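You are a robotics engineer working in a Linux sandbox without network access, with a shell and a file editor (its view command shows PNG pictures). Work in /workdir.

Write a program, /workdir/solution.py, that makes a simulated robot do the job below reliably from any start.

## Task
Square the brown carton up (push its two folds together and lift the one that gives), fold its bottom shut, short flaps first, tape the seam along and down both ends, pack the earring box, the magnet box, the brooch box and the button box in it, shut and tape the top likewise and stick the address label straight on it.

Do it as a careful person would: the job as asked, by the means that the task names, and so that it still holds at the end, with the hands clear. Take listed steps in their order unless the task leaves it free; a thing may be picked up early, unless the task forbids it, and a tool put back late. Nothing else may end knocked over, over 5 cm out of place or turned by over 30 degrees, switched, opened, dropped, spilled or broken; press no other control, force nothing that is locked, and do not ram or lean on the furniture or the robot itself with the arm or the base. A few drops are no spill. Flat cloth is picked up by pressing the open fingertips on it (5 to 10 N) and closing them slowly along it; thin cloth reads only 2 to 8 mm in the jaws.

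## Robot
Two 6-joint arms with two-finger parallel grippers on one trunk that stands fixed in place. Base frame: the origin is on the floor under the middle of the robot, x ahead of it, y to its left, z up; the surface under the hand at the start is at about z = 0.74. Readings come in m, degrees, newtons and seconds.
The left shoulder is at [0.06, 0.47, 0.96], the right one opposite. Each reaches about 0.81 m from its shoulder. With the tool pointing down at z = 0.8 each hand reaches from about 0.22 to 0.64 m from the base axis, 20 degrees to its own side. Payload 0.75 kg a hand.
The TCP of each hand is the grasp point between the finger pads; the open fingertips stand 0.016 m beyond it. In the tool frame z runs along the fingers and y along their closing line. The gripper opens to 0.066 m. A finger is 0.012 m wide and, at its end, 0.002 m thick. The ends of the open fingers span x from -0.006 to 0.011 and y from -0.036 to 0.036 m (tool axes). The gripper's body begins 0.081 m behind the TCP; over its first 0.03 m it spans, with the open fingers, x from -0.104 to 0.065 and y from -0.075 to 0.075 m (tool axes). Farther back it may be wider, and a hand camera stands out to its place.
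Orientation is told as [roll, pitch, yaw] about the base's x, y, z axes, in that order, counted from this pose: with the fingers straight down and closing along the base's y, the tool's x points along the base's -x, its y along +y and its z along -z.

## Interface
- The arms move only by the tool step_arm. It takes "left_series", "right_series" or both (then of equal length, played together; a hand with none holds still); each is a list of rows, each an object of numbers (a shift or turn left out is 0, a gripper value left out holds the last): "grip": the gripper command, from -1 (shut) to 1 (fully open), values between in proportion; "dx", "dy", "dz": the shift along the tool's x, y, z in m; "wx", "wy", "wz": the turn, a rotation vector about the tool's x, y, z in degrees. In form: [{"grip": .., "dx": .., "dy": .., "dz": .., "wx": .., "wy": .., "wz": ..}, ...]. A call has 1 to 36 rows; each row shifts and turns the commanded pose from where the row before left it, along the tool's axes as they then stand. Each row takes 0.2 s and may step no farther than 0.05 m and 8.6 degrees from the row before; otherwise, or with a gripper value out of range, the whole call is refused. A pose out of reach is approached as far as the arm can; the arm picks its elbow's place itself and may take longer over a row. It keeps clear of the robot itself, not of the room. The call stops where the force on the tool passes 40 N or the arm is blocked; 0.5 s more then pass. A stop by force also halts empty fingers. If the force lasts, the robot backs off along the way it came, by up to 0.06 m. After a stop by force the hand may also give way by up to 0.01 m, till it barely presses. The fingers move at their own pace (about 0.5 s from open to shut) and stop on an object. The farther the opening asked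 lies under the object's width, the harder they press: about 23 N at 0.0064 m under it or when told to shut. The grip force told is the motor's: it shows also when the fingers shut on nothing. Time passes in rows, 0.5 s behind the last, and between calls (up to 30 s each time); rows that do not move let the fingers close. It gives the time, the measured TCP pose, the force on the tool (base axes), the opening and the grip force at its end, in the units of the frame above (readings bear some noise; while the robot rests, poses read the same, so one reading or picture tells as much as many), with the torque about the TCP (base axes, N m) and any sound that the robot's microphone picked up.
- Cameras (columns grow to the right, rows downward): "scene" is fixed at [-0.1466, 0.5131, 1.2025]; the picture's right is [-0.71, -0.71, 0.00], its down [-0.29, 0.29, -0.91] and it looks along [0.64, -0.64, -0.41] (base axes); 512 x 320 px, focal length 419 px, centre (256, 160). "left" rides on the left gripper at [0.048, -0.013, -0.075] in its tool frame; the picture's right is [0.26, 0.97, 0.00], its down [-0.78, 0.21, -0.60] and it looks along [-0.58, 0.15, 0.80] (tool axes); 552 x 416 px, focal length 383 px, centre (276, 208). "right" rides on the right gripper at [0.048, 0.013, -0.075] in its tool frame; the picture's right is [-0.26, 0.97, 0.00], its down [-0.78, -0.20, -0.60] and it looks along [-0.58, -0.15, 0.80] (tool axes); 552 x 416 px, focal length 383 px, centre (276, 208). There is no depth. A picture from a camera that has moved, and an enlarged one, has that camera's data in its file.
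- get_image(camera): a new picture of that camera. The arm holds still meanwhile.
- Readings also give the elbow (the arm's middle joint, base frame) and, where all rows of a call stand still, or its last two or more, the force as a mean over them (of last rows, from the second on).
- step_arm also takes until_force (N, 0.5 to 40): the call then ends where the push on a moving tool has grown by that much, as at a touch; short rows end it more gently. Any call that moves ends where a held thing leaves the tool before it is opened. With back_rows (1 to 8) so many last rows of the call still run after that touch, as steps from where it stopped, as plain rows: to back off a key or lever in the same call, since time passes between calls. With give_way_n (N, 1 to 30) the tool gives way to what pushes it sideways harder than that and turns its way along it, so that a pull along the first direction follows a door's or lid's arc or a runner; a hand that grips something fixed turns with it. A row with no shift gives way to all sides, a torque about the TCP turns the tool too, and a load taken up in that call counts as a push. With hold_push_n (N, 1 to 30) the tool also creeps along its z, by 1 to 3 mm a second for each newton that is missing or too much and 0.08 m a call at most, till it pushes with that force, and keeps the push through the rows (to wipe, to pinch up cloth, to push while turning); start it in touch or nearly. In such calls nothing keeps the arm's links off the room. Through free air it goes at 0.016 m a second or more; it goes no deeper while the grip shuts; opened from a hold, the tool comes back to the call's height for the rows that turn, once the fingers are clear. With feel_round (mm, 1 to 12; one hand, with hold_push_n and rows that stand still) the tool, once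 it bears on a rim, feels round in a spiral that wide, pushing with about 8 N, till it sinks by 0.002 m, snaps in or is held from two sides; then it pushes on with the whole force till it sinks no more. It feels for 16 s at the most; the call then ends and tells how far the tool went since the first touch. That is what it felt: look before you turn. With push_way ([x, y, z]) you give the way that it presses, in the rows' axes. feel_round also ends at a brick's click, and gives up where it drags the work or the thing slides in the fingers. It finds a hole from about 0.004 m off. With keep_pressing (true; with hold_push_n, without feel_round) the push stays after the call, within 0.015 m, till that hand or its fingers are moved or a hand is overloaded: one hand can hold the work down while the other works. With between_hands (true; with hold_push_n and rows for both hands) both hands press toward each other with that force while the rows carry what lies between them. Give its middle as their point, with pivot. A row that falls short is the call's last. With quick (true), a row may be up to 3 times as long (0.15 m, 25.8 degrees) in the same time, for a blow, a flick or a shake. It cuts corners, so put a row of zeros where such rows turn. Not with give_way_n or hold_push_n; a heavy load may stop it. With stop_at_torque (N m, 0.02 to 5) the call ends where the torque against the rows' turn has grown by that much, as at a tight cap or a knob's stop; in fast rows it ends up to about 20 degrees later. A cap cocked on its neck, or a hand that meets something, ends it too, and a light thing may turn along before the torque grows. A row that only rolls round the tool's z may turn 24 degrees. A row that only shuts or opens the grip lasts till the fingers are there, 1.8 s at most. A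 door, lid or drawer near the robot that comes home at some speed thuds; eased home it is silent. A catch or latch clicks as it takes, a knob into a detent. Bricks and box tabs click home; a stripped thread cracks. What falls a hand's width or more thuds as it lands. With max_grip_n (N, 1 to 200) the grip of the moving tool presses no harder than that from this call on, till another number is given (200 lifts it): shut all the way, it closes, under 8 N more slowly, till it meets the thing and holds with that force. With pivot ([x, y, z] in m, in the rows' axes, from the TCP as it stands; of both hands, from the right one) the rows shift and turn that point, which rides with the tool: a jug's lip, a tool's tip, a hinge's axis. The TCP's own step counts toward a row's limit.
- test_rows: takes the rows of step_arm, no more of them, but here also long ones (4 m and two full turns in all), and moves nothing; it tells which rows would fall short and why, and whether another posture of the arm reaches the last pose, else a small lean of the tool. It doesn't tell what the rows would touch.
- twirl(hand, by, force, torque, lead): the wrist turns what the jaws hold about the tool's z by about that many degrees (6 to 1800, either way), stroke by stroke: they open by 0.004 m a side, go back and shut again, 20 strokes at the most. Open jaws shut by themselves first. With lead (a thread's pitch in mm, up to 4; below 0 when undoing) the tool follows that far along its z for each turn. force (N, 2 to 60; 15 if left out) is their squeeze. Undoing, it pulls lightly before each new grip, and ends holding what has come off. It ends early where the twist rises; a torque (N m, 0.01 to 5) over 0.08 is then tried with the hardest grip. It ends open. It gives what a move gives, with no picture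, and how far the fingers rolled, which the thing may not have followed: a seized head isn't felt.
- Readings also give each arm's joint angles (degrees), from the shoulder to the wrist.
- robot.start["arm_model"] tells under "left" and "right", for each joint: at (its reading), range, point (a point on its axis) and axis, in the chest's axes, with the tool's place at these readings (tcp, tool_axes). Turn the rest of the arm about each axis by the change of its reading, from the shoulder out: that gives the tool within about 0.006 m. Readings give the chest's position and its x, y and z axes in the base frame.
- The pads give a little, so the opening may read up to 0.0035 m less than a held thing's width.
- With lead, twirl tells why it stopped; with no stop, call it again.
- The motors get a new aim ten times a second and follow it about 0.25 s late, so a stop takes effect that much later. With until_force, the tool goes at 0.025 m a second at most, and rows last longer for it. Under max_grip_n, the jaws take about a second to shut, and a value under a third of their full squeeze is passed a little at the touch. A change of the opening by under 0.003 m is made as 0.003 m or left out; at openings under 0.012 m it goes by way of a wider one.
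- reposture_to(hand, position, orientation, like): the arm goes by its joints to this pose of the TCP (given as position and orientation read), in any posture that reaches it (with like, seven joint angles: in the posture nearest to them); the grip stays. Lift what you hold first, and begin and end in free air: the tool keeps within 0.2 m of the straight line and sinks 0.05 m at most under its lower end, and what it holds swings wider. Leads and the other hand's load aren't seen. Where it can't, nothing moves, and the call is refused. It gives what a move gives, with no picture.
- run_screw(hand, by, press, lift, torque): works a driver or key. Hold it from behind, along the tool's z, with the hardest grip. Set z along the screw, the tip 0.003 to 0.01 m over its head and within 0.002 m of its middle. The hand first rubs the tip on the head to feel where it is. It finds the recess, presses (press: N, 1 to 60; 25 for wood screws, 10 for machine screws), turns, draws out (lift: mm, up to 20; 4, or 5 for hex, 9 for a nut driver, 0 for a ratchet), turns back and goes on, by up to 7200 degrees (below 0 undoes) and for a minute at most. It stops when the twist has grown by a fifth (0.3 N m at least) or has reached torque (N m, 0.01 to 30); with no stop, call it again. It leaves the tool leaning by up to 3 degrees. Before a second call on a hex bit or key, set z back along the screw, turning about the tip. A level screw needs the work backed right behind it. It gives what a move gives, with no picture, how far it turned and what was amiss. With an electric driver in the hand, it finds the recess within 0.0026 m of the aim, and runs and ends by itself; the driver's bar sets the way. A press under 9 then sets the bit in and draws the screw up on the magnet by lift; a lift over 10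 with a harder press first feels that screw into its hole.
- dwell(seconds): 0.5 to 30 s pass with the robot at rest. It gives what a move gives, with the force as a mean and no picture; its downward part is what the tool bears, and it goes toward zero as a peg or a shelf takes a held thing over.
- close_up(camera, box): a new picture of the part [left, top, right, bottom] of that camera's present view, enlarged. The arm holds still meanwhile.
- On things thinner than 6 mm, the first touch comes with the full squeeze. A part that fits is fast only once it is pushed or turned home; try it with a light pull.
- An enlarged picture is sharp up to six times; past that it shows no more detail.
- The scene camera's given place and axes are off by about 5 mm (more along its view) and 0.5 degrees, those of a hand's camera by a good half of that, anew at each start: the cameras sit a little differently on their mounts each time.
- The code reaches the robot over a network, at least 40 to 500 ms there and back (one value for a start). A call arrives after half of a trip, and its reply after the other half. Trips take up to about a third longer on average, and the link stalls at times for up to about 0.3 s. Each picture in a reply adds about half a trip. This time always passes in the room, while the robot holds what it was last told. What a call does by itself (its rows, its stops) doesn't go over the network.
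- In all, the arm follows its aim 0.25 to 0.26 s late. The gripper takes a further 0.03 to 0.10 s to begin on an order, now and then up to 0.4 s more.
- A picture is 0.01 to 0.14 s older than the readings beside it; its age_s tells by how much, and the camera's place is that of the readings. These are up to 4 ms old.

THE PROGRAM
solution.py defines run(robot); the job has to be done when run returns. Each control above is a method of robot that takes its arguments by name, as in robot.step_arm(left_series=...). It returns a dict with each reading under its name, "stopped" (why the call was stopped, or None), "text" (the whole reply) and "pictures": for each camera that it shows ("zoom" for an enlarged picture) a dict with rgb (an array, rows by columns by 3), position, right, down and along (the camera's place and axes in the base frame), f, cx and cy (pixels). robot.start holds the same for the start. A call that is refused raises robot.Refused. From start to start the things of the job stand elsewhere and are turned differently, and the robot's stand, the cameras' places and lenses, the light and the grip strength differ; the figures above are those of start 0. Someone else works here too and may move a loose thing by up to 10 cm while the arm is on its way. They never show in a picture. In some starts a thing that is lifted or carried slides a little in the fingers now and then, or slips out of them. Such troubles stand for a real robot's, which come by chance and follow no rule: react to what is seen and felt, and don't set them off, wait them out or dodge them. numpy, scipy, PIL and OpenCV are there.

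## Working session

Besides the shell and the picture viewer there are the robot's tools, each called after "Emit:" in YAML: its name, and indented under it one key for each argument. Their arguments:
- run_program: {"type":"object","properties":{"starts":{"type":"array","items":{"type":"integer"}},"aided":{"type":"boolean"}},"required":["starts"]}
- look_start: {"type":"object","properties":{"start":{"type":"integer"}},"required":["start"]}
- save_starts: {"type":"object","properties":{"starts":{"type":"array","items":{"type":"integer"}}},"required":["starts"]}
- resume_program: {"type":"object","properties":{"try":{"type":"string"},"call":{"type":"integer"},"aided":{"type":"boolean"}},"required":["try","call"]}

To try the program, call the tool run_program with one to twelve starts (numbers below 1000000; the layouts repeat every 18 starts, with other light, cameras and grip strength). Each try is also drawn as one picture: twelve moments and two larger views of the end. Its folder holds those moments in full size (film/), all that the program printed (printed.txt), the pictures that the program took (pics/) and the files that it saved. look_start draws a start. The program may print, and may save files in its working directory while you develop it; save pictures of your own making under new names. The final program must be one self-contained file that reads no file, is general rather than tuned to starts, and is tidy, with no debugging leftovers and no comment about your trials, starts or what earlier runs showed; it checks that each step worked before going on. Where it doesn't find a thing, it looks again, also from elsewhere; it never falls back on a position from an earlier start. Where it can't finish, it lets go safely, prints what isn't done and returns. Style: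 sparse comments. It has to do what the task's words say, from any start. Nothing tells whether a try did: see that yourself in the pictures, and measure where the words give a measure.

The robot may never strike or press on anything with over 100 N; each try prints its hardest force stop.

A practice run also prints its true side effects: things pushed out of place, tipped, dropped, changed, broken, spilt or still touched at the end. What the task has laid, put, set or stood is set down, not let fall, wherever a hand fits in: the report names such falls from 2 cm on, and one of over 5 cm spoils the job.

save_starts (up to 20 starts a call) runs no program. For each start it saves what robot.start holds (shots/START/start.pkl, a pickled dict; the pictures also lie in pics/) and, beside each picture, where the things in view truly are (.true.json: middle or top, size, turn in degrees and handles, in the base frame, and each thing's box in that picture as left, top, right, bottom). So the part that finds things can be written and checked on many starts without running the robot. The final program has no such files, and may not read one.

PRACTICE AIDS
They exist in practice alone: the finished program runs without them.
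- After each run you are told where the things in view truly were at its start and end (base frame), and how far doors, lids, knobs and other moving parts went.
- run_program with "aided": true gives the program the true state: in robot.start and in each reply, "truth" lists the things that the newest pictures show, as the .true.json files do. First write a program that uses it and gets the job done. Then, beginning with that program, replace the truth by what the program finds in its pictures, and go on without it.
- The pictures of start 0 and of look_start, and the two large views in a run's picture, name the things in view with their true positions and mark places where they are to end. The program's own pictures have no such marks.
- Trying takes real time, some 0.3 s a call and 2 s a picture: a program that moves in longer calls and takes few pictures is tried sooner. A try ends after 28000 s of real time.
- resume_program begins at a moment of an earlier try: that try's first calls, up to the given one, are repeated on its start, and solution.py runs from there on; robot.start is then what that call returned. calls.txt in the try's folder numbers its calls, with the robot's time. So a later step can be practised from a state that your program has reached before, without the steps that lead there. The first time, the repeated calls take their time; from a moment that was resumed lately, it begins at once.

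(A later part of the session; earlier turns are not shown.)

```bash
cd /workdir; ls; wc -l src/*; cat dev/go; cat dev/all
```

```text
ck
dev
pics
runs
shots
solution.py
src
start0
tmp
   188 src/10_core.py
   291 src/12_robot.py
   221 src/13_things.py
   175 src/14_plan.py
   157 src/20_calib.py
   171 src/25_fit.py
   194 src/30_see.py
   319 src/40_job.py
   146 src/42_square.py
   206 src/45_tape.py
    90 src/48_label.py
   108 src/49_work.py
  2266 total
#!/bin/bash
# go CK 'python statements'  -> writes solution.py
cat > /workdir/solution.py <<EOF
import sys; sys.path.insert(0, '/workdir/dev')
from t import *
def run(robot):
    g = begin(robot, '$1'.replace('@', tag_of()))
    try:
$(echo "$2" | sed 's/^/        /')
    except Trouble as e:
        print('TROUBLE', e); mark(g, 'trouble_' + tag_of())
EOF
#!/usr/bin/env python3
# all [-v] layouts... : dry run of the whole job
import sys, os; os.environ['DRY']='1'; os.environ['OMP_NUM_THREADS']='1'; os.environ['OPENBLAS_NUM_THREADS']='1'; sys.path.insert(0,'/workdir/dev')
from t import *
import io, contextlib, traceback
from multiprocessing import Pool
a=sys.argv[1:]; last_='label'
first_='clear'
if a and a[0][0].isalpha(): last_=a.pop(0)
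if a and a[0][0].isalpha(): first_,last_=last_,a.pop(0)
def one(n):
    out=io.StringIO(); t0=time.time()
    with contextlib.redirect_stdout(out):
        os.environ['LAYOUT']=str(n)+'f'*('FAULT' in os.environ); g=begin(None,f'see_{n}'); names=NAMES
        if first_!='clear':
            ck=f'dry_{names[names.index(first_)-1]}_{n}'
            if not os.path.exists(f'/workdir/ck/{ck}.pkl'): return f'{n}: no checkpoint'
            g=begin(None,ck)
        try:
            if 'FAULT' in os.environ:
                rng=np.random.default_rng(int(os.environ['FAULT'])*100+n); at=sorted(rng.integers(g.n+3,400,size=3).tolist()); play=Rig.play
                def faulty(s,tracks,**k):
                    if at and s.n>=at[0]:
                        at.pop(0); cut=int(rng.integers(1,len(next(iter(tracks.values())))+1)); play(s,{h:t[:cut] for h,t in tracks.items()},**k)
                        for h in tracks:
                            if s.arms[h].load and s.arms[h].load[0] in BOXES and rng.random()<0.3: s.arms[h].gap=0.0; builtins.print('SLIP')
                        raise Trouble('injected')
                    return play(s,tracks,**k)
                Rig.play=faulty
                try: whole(g,first_)
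                finally: Rig.play=play
                L=out.getvalue().split('\n'); T=[l[8:70]+' @'+L[i+1][9:].replace(' > move > play','').replace(' > travel','').replace(' > enter','')[:60] for i,l in enumerate(L) if l.startswith('TROUBLE') and 'injected' not in l]
                end='ok' if 'UNDONE []' in out.getvalue() and not T else ('done' if 'UNDONE []' in out.getvalue() else 'UNDONE')+''.join('\n    '+t for t in T[:3])
            else: steps(g,first_,last_); end='ok'
        except Trouble as e: end=str(e)
        except Exception: end=traceback.format_exc().strip().split('\n')[-1][:120]; builtins.print(traceback.format_exc())
    s=out.getvalue(); open(f'/workdir/tmp/dry_{n}.txt','w').write(s)
    L=s.split('\n'); step=[l for l in L if l.startswith('==')][-1]
    return f'{n}: {step} {end} ({time.time()-t0:.0f}s)'+''.join('\n     '+l[:210] for l in [l for l in L if 'WHY' in l][-int(os.environ.get('W',1)):] if end!='ok')
with Pool(2) as p:
    for r in p.imap(one,[int(x) for x in a] or range(18)): builtins.print(r,flush=True)
```

```bash
cd /workdir; cat src/10_core.py src/12_robot.py
```

```text
"""Erects a flat carton, tapes its bottom, packs four boxes, tapes its top and labels it."""
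import copy
from contextlib import suppress
from functools import cache
from itertools import product

import cv2
import numpy as np
from scipy import ndimage, sparse
from scipy.optimize import least_squares
from scipy.sparse.linalg import spsolve
from scipy.spatial.transform import Rotation

X, Y, Z = np.eye(3)
TABLE = 0.74
HANDS = ('left', 'right')
DOWN = np.diag([-1.0, 1.0, -1.0])
CUBE = np.array(list(product((-1, 1), repeat=3)))


class Trouble(Exception):
    pass


def vec(*v):
    return np.array(v, float)


def unit(v):
    return np.asarray(v, float) / np.linalg.norm(v)


def norm(v):
    return float(np.linalg.norm(v))


def wrap(deg, period=360.0):
    return (deg + period / 2) % period - period / 2


def turn(rv):
    """Rotation matrix of a rotation vector in degrees."""
    return cv2.Rodrigues(np.radians(np.asarray(rv, float)))[0]


def spin(axis, degrees):
    """Rotation matrices about a coordinate axis, for one angle or many."""
    a, i, j = np.radians(degrees), (axis + 1) % 3, (axis + 2) % 3
    R = np.zeros(np.shape(a) + (3, 3))
    R[..., axis, axis] = 1
    R[..., i, i] = R[..., j, j] = np.cos(a)
    R[..., j, i] = np.sin(a)
    R[..., i, j] = -R[..., j, i]
    return R


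def rotvec(R):
    return Rotation.from_matrix(R).as_rotvec(degrees=True)


def rpy(roll, pitch, yaw):
    return turn(Z * yaw) @ turn(Y * pitch) @ turn(X * roll) @ DOWN


def heading(v):
    return float(np.degrees(np.arctan2(v[1], v[0])))


def axes(z, y):
    """Tool axes with the fingers along z, closing along y."""
    z = unit(z)
    y = unit(np.asarray(y, float) - z * np.dot(y, z))
    return np.stack([np.cross(y, z), y, z], 1)


class Pose:
    def __init__(self, p, R=None):
        self.p = np.array(p, float)
        self.R = np.eye(3) if R is None else np.array(R, float)

    def __matmul__(self, other):
        if isinstance(other, Pose):
            return Pose(self.p + self.R @ other.p, self.R @ other.R)
        return np.asarray(other) @ self.R.T + self.p

    def __add__(self, shift):
        return Pose(self.p + shift, self.R)

    def __sub__(self, shift):
        return Pose(self.p - shift, self.R)

    @property
    def inv(self):
        return Pose(-self.R.T @ self.p, self.R.T)

    def about(self, point, rv):
        R = turn(rv)
        return Pose(point + R @ (self.p - point), R @ self.R)

    def toward(self, other, share):
        return Pose(self.p + (other.p - self.p) * share, self.R @ turn(rotvec(self.R.T @ other.R) * share))

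    def apart(self, other):
        return norm(other.p - self.p), norm(rotvec(self.R.T @ other.R))


class Block:
    """A cuboid between two corners of a frame: obstacle, occluder and part of a model."""

    def __init__(self, frame, low, high, tint=None, yaw=0):
        low, high = np.minimum(low, high), np.maximum(low, high)
        self.pose, self.half, self.tint = frame @ Pose((low + high) / 2, spin(2, yaw) if yaw else None), (high - low) / 2, tint

    def points(self, spacing):
        ticks = [np.linspace(-h, h, int(2 * h / spacing) + 2) if 2 * h > spacing / 3 else [0.0] for h in self.half]
        return self.pose @ np.stack(np.meshgrid(*ticks), -1).reshape(-1, 3)

    def spheres(self):
        """Rows of centre and radius that roughly fill the block."""
        radius = max(self.half.min(), 0.012)
        ticks = [np.linspace(radius - h, h - radius, int(h / radius) + 1) if h > radius else [0.0] for h in self.half]
        centres = self.pose @ np.stack(np.meshgrid(*ticks), -1).reshape(-1, 3)
        return np.c_[centres, np.full(len(centres), radius * 1.15)]


class Solid:
    def __init__(self, blocks):
        self.p = np.array([b.pose.p for b in blocks]).reshape(-1, 3)
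        self.R = np.array([b.pose.R for b in blocks]).reshape(-1, 3, 3)
        self.half = np.array([b.half for b in blocks]).reshape(-1, 3).T[..., None]
        self.axes = np.ascontiguousarray(self.R.transpose(2, 0, 1))
        self.origin = (self.axes * self.p).sum(2, keepdims=True)

    def distance(self, points):
        d = np.abs(self.axes @ points.T - self.origin) - self.half
        return (np.sqrt((np.maximum(d, 0) ** 2).sum(0)) + np.minimum(d.max(0), 0)).min(0, initial=9.0)

    def depth(self, eye, rays):
        """How many of its lengths each ray runs before it meets the solid."""
        start, step = self.axes @ eye[:, None] - self.origin, self.axes @ rays.T + 1e-12
        a, b = (-self.half - start) / step, (self.half - start) / step
        enter, leave = np.minimum(a, b).max(0), np.maximum(a, b).min(0)
        return np.where((enter <= leave) & (enter > 0), enter, np.inf).min(0, initial=np.inf)


class Camera:
    """A picture and the place it was taken from."""

    def __init__(self, picture):
        self.rgb = np.ascontiguousarray(picture['rgb'])
        R = np.stack([picture[k] for k in ('right', 'down', 'along')], 1)
        self.pose = Pose(picture['position'], Rotation.from_matrix(R).as_matrix())
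        self.f = float(picture['f'])
        self.centre = vec(picture['cx'], picture['cy']) - 0.5
        self.size = vec(self.rgb.shape[1], self.rgb.shape[0])
        self.free = np.full(self.rgb.shape[:2], 9.0, np.float32)

    def project(self, points):
        d = (np.asarray(points) - self.pose.p) @ self.pose.R
        return self.centre + self.f * d[..., :2] / np.maximum(d[..., 2:], 1e-3)

    def rays(self, pixels):
        d = (np.asarray(pixels, float) - self.centre) / self.f
        return np.concatenate([d, np.ones_like(d[..., :1])], -1) @ self.pose.R.T

    def hide(self, points):
        """Notes how deep the view is free where the hull of these points of the robot stands."""
        depth = self.depth(points)
        if (depth > 0.008).sum() > 2:
            hull = cv2.convexHull(np.clip(self.project(points[depth > 0.008]), -2e4, 2e4).astype(np.int32))
            self.free = np.minimum(self.free, cv2.fillConvexPoly(np.full_like(self.free, 9.0), hull, float(max(depth.min(), 0))))

    def depth(self, points):
        return (points - self.pose.p) @ self.pose.R[:, 2]

    def shows(self, points):
        depth = self.depth(points)
        return (depth > 0.03) & (self.sample(self.free, self.project(points), cv2.INTER_NEAREST) > depth)

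    def sample(self, image, pixels, way=cv2.INTER_LINEAR):
        flat = np.clip(pixels, -9, 9999).astype(np.float32).reshape(-1, 2)
        rows = np.resize(flat, (len(flat) // 4096 + 1, min(max(len(flat), 1), 4096), 2))
        values = cv2.remap(image, rows, None, way).reshape((-1,) + image.shape[2:])
        return values[:len(flat)].reshape(pixels.shape[:-1] + image.shape[2:])

    def hit(self, pixels, level, normal=Z):
        r = self.rays(pixels)
        return self.pose.p + r * ((level - self.pose.p @ normal) / (r @ normal))[..., None]


# ---------------------------------------------------------------- the robot

class Arm:
    """Kinematics and shape of one arm, its calibration and the state of its command."""
    UPPER, FORE, HAND, CRANK = 0.3059, 0.3, 0.2, 11.31
    LOW = vec(-170, -100, 6, -170, -101, -171)
    HIGH = vec(170, 67, 174, 170, 122, 171)
    FRICTION, BINDING = vec(0.14, 0.38, 0.38, 0.14, 0.18, 0.19), vec(0, 1.05, 0, 0, 0, 0)
    SAG = vec(0, 2.05, 0.8, 7.0, 2.5, 0)
    GIVE = vec(0.3, 0.23, 0.23, 0.6, 0.4, 3.0)
    SWEEP = np.radians([0.6, 0.6, 0.45, 0.25, 0.3, 0.15])
    FINGER = np.array([[0.003, 0.002, 0.010, 0.007], [0.002, 0.005, -0.005, 0.011],
                       [-0.001, 0.009, -0.025, 0.016], [-0.005, 0.013, -0.05, 0.022]])
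    PALM = np.array([[x, y, -0.081, 0.014] for x in (-0.019, 0.009) for y in np.linspace(-0.064, 0.064, 6)]
                    + [[-0.082, 0, -0.115, 0.031], [-0.045, 0, -0.135, 0.022]])

    def __init__(self, name, model):
        self.name = name
        self.side = 1 if name == 'left' else -1
        self.shoulder = vec(*model['point'][1]) + vec(0, 0, 0.96)
        self.signs = vec(-self.side, 1, 1, -self.side, 1, -self.side)
        self.offset = np.zeros(6)
        self.mount = Pose(np.zeros(3))
        self.bias = np.zeros(6)
        self.drift = np.zeros(6)
        self.command = self.goal = self.q = self.read = self.read_q = self.force = self.camera = self.lens = None
        self.gap = 0.066
        self.load, self.held = None, np.zeros((0, 4))
        self.weight, self.centre_of_mass = 0.0, np.zeros(3)

    def chain(self, q):
        """Tool pose, joint axes and a point on each axis, for one posture or many."""
        q = np.transpose(q)
        R = spin(2, q[0])
        elbow = self.shoulder + self.UPPER * (R @ spin(1, q[1] + self.CRANK))[..., 2]
        fore = R @ spin(1, q[1] + q[2] - 90)
        wrist = elbow + self.FORE * fore[..., 0]
        rolled = fore @ spin(0, q[3])
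        bent = rolled @ spin(1, q[4])
        tool = bent @ spin(0, q[5]) @ spin(1, 90)
        base = self.shoulder + 0 * elbow
        directions = np.array([R[..., 2], R[..., 1], R[..., 1], fore[..., 0], rolled[..., 1], bent[..., 0]])
        return Pose(wrist + self.HAND * tool[..., 2], tool), directions, np.array([base, base, elbow, wrist, wrist, wrist])

    def forward(self, q):
        return self.chain(q)[0]

    def inverse(self, pose, near):
        w = pose.p - self.HAND * pose.R[:, 2] - self.shoulder
        a, b = self.UPPER, self.FORE
        d = np.clip(norm(w), 0.05, a + b - 1e-6)
        lift = np.degrees(np.arctan2(w[2], np.hypot(w[0], w[1])) + np.arccos((a * a + d * d - b * b) / (2 * a * d)))
        slope = lift - 180 + np.degrees(np.arccos((a * a + b * b - d * d) / (2 * a * b)))
        q = vec(heading(w), 90 - lift - self.CRANK, lift + self.CRANK - slope, 0, 0, 0)
        M = spin(1, slope) @ spin(2, -q[0]) @ pose.R @ spin(1, -90)
        wrist = np.degrees([np.arctan2(M[1, 0], -M[2, 0]), np.arccos(np.clip(M[0, 0], -1, 1)), np.arctan2(M[0, 1], M[0, 2])])
        options = [near[3:] + wrap(v - near[3:]) for v in (wrist, vec(wrist[0] + 180, -wrist[1], wrist[2] + 180))]
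        q[3:] = min(options, key=lambda v: norm(v - near[3:]))
        return q

    def postures(self, pose):
        q = self.inverse(pose, vec(0, 0, 0, 0, 90, 0))
        return [np.r_[q[:3], wrap(w)] for w in (q[3:], vec(q[3] + 180, -q[4], q[5] + 180))]

    def track(self, poses, q, step=0.025, twist=8.0):
        """Joint angles along straight lines through the poses, beginning at q."""
        qs = [q]
        for a, b in zip(poses, poses[1:]):
            shift, angle = a.apart(b)
            n = int(max(shift / step, angle / twist)) + 1
            for k in range(1, n + 1):
                qs.append(self.inverse(a.toward(b, k / n), qs[-1]))
        return np.array(qs)

    def margin(self, q):
        """Degrees left before a joint limit or the stretched elbow."""
        q = np.atleast_2d(q)
        r = q - self.offset
        return float(min((r - self.LOW).min(), (self.HIGH - r).min(), q[:, 2].min() - self.CRANK - 12))

    def bend(self, q):
        """Degrees from the straight wrist, near which rows can't be followed."""
        return np.abs(q[..., 4] - self.offset[4])

    def hand(self, gap=None):
        """Rows of centre and radius in the tool's frame: 17 for wrist and palm, then the fingers and what they hold."""
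        finger = self.FINGER + [0, (self.gap if gap is None else gap) / 2, 0, 0]
        return np.vstack([[[0, 0, -0.16, 0.034], [0, 0, -0.122, 0.034], [0.049, -0.013 * self.side, -0.088, 0.021]],
                          self.PALM, finger, finger * [1, -1, 1, 1], self.held])

    def body(self, q, gap=None):
        """Centres and radii of spheres that cover the arm: 10 for the links, then the hand."""
        (tool, _, joints), hand = self.chain(q), self.hand(gap)
        centres = np.concatenate([np.linspace(joints[1], joints[2], 7, axis=-2)[..., 3:, :],
                                  np.linspace(joints[2], joints[3], 7, axis=-2)[..., 1:, :],
                                  tool.p[..., None, :] + hand[:, :3] @ np.swapaxes(tool.R, -1, -2)], -2)
        return centres, np.r_[[0.042] * 4, [0.036] * 6, hand[:, 3]]

    def uprightness(self, qs):
        """How far the top of the held thing points up, from -1 to 1."""
        return self.forward(qs).R[:, 2] @ self.load[1].pose.R[:, 2] if self.load else np.ones(len(qs))

    def hulls(self, q):
        """Convex pieces of the arm, for masking pictures."""
        tool = self.forward(q)
        for s in (1, -1):
            yield tool @ np.array([[x, s * (self.gap / 2 + y), 0.0175 - d] for d in np.linspace(0, 0.09, 19)
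                                   for x in (-0.0045 - 0.42 * d, 0.0105 + 0.17 * d) for y in (-0.0012, 0.004 + 0.42 * d)])
        ball = Rotation.create_group('O').apply(unit([1, 2, 3])) * 1.3
        centres, radii = self.body(q)
        for group in (np.s_[:4], np.s_[3:10], np.s_[9:12], np.s_[13:25], np.s_[25:27], np.s_[11:13]):
            yield (centres[group, None] + radii[group, None, None] * ball).reshape(-1, 3)

    def bearing(self, pose, force, at=None):
        """The aim with which the soft joints, standing at pose, push with that force."""
        q = self.inverse(pose, self.q)
        tool, directions, points = self.chain(q)
        torque = (directions * np.cross((pose.p if at is None else at) - points, force)).sum(1)
        return pose @ tool.inv @ self.forward(q + self.GIVE * torque)

    def motor_aim(self, q, drift):
        """The pose to command so that the sagging, sticking joints arrive at q."""
        tool, directions, points = self.chain(q)
        lever = lambda j, p: np.cross(p - points[j], -Z) @ directions[j]
        hand = tool.p - 0.11 * tool.R[:, 2]
        load = vec(0, 0.4 * lever(1, points[2]) + 0.6 * lever(1, points[3]), 0.4 * lever(2, points[3]), 0, 0, 0)
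        load += [0.7 * lever(j, hand) for j in range(6)]
        carried = self.weight * vec(*[lever(j, tool @ self.centre_of_mass) for j in range(6)])
        friction = self.FRICTION + self.BINDING * np.abs(load + 0.11 * carried)
        return self.forward(q - self.offset - self.SAG * load - self.GIVE * carried + friction * drift + self.bias)

    def take(self, reading):
        self.read = Pose(reading[self.name + '_position'], rpy(*reading[self.name + '_orientation']))
        near = np.delete(reading[self.name + '_joint angles'], 2) * self.signs
        self.read_q = self.inverse(self.read, near)
        self.gap = reading[self.name + '_finger_gap']
        self.force = vec(*reading[self.name + '_force'])

    @property
    def now(self):
        return self.forward(self.read_q + self.offset)

    def rebase(self):
        self.q = self.read_q + self.offset
        self.goal = self.forward(self.q)

    def true_camera(self, pose, read_q):
        return self.forward(read_q + self.offset) @ self.forward(read_q).inv @ pose @ self.mount


class Rig:
    """Both arms and the cameras, in calibrated coordinates."""

    def __init__(self, robot):
        self.robot = robot
        self.arms = {h: Arm(h, robot.start['arm_model'][h]) for h in HANDS}
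        self.left, self.right = self.arms['left'], self.arms['right']
        self.scene = Camera(robot.start['pictures']['scene'])
        self.take(robot.start)
        for arm in self.arms.values():
            arm.rebase()
            arm.command = arm.read
            arm.camera = Camera(robot.start['pictures'][arm.name])
            arm.lens = arm.read.inv @ arm.camera.pose

    def take(self, reading):
        self.reading = reading
        for arm in self.arms.values():
            arm.take(reading)

    def call(self, name, **arguments):
        reply = getattr(self.robot, name)(**arguments)
        if 'left_position' in reply:
            self.take(reply)
        return reply

    def look(self, name, box=None):
        if box is None:
            view = Camera(self.call('get_image', camera=name)['pictures'][name])
        else:
            view = Camera(self.call('close_up', camera=name, box=[int(b) for b in box])['pictures']['zoom'])
        view.name, view.told = name, view.pose
        if name == 'scene':
            view.pose = self.scene.pose
        else:
            arm = self.arms[name]
            view.read_q = arm.read_q
            view.pose = arm.true_camera(view.told, view.read_q)
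        for arm in self.arms.values():
            for k, hull in enumerate(arm.hulls(arm.read_q + arm.offset)):
                if k < 2 or arm.name != name:
                    view.hide(hull)
        return view

    def reposture(self, hand, q):
        """Goes by the joints, which also pins the commanded pose down."""
        arm = self.arms[hand]
        arm.drift = np.sign(q - arm.q)
        aim = arm.motor_aim(q, arm.drift)
        angles = Rotation.from_matrix(aim.R @ DOWN).as_euler('xyz', degrees=True)
        self.call('reposture_to', hand=hand, position=aim.p.tolist(), orientation=angles.tolist(),
                  like=np.insert((q - arm.offset) * arm.signs, 2, 0).tolist())
        arm.command, arm.q, arm.goal = aim, q.copy(), arm.forward(q)

    def move(self, left=None, right=None, step=0.03, twist=7.0, **options):
        """Straight lines through the given poses."""
        ways = {h: w if isinstance(w, list) else [w] for h, w in zip(HANDS, (left, right)) if w is not None}
        tracks = {h: [] for h in ways}
        at = {h: self.arms[h].goal for h in ways}
        q = {h: self.arms[h].q for h in ways}
        for leg in zip(*ways.values()):
            spans = np.array([at[h].apart(to) for h, to in zip(ways, leg)]).max(0)
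            n = max(1, int(np.ceil(max(spans[0] / step, spans[1] / twist) - 1e-6)))
            for h, to in zip(ways, leg):
                for k in range(1, n + 1):
                    q[h] = self.arms[h].inverse(at[h].toward(to, k / n), q[h])
                    tracks[h].append(q[h])
                at[h] = to
        self.play(tracks, **options)

    def swing(self, left=None, right=None, pace=6.5, **options):
        """Straight lines in joint space to the given joint angles."""
        ends = {h: q for h, q in zip(HANDS, (left, right)) if q is not None}
        n = max(1, int(np.ceil(max(np.abs(q - self.arms[h].q).max() for h, q in ends.items()) / pace)))
        self.play({h: list(np.linspace(self.arms[h].q, q, n + 1)[1:]) for h, q in ends.items()}, **options)

    def play(self, tracks, grip=None, rest=0, **options):
        grips = grip if isinstance(grip, dict) else {h: grip for h in tracks}
        steps = {}
        for h, track in tracks.items():
            arm = self.arms[h]
            q, drift, steps[h] = arm.q, arm.drift, []
            for to in track + track[-1:] * rest:
                if arm.margin(to) < min(-2.0, arm.margin(q) - 0.01):
                    raise Trouble(f'a place is out of reach of the {h} arm')
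                drift = np.clip(drift + (to - q) / 0.12, -1, 1)
                steps[h].append((to, drift, arm.motor_aim(to, drift)))
                q = to
        rows = {h: [] for h in tracks}
        last = {h: self.arms[h].command for h in tracks}
        for group in zip(*steps.values()):
            spans = np.array([last[h].apart(s[2]) for h, s in zip(tracks, group)]).max(0)
            n = max(1, int(np.ceil(max(spans[0] / 0.048, spans[1] / 8.4))))
            for h, (q, drift, aim) in zip(tracks, group):
                rows[h] += [(q, drift, last[h].toward(aim, k / n)) for k in range(1, n + 1)]
                last[h] = aim
        for first in range(0, len(next(iter(rows.values()))), 36):
            series = {}
            for h in tracks:
                arm, series[h + '_series'] = self.arms[h], []
                for q, drift, aim in rows[h][first:first + 36]:
                    d = arm.command.inv @ aim
                    row = dict(zip(('dx', 'dy', 'dz', 'wx', 'wy', 'wz'), np.r_[d.p, rotvec(d.R)].tolist()))
                    if grips.get(h) is not None:
                        row['grip'] = float(grips[h])
                    series[h + '_series'].append(row)
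                    arm.command, arm.q, arm.drift = aim, q, drift
                arm.goal = arm.forward(arm.q)
            reply = self.call('step_arm', **series, **options)
            short = 'out of reach' in reply['text']
            if short or reply['stopped']:
                for h in tracks:
                    arm = self.arms[h]
                    arm.command = arm.read
                    arm.rebase()
                    if short:
                        with suppress(self.robot.Refused):
                            self.reposture(h, arm.q)
                raise Trouble('a move stopped short: ' + (reply['stopped'] or 'out of reach'))

    def grip(self, hand, gap, rest=1, **options):
        value = np.clip(gap / 0.033 - 1, -1, 1)
        self.play({hand: [self.arms[hand].q]}, grip=value, rest=rest, **options)
        return self.arms[hand].gap

    def settle(self, *hands, within=0.0015, tries=3):
        """Takes up what the joints still lack of the goal; for free air."""
        for _ in range(tries):
            late = [h for h in hands if self.arms[h].now.apart(self.arms[h].goal)[0] > within
                    or self.arms[h].now.apart(self.arms[h].goal)[1] > within * 500]
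            if not late:
                break
            for h in late:
                arm = self.arms[h]
                error = np.clip(arm.q - arm.read_q - arm.offset, -2, 2)
                back = (error * arm.drift < 0) & (np.abs(error) > 0.15)
                arm.bias = np.clip(arm.bias + np.where(error * arm.drift > 0, 0.9, 0.6 * back) * error, -3, 3)
                arm.drift = np.where(back | (error * arm.drift > 0), np.sign(error), arm.drift)
            self.play({h: [self.arms[h].q] for h in late})
```

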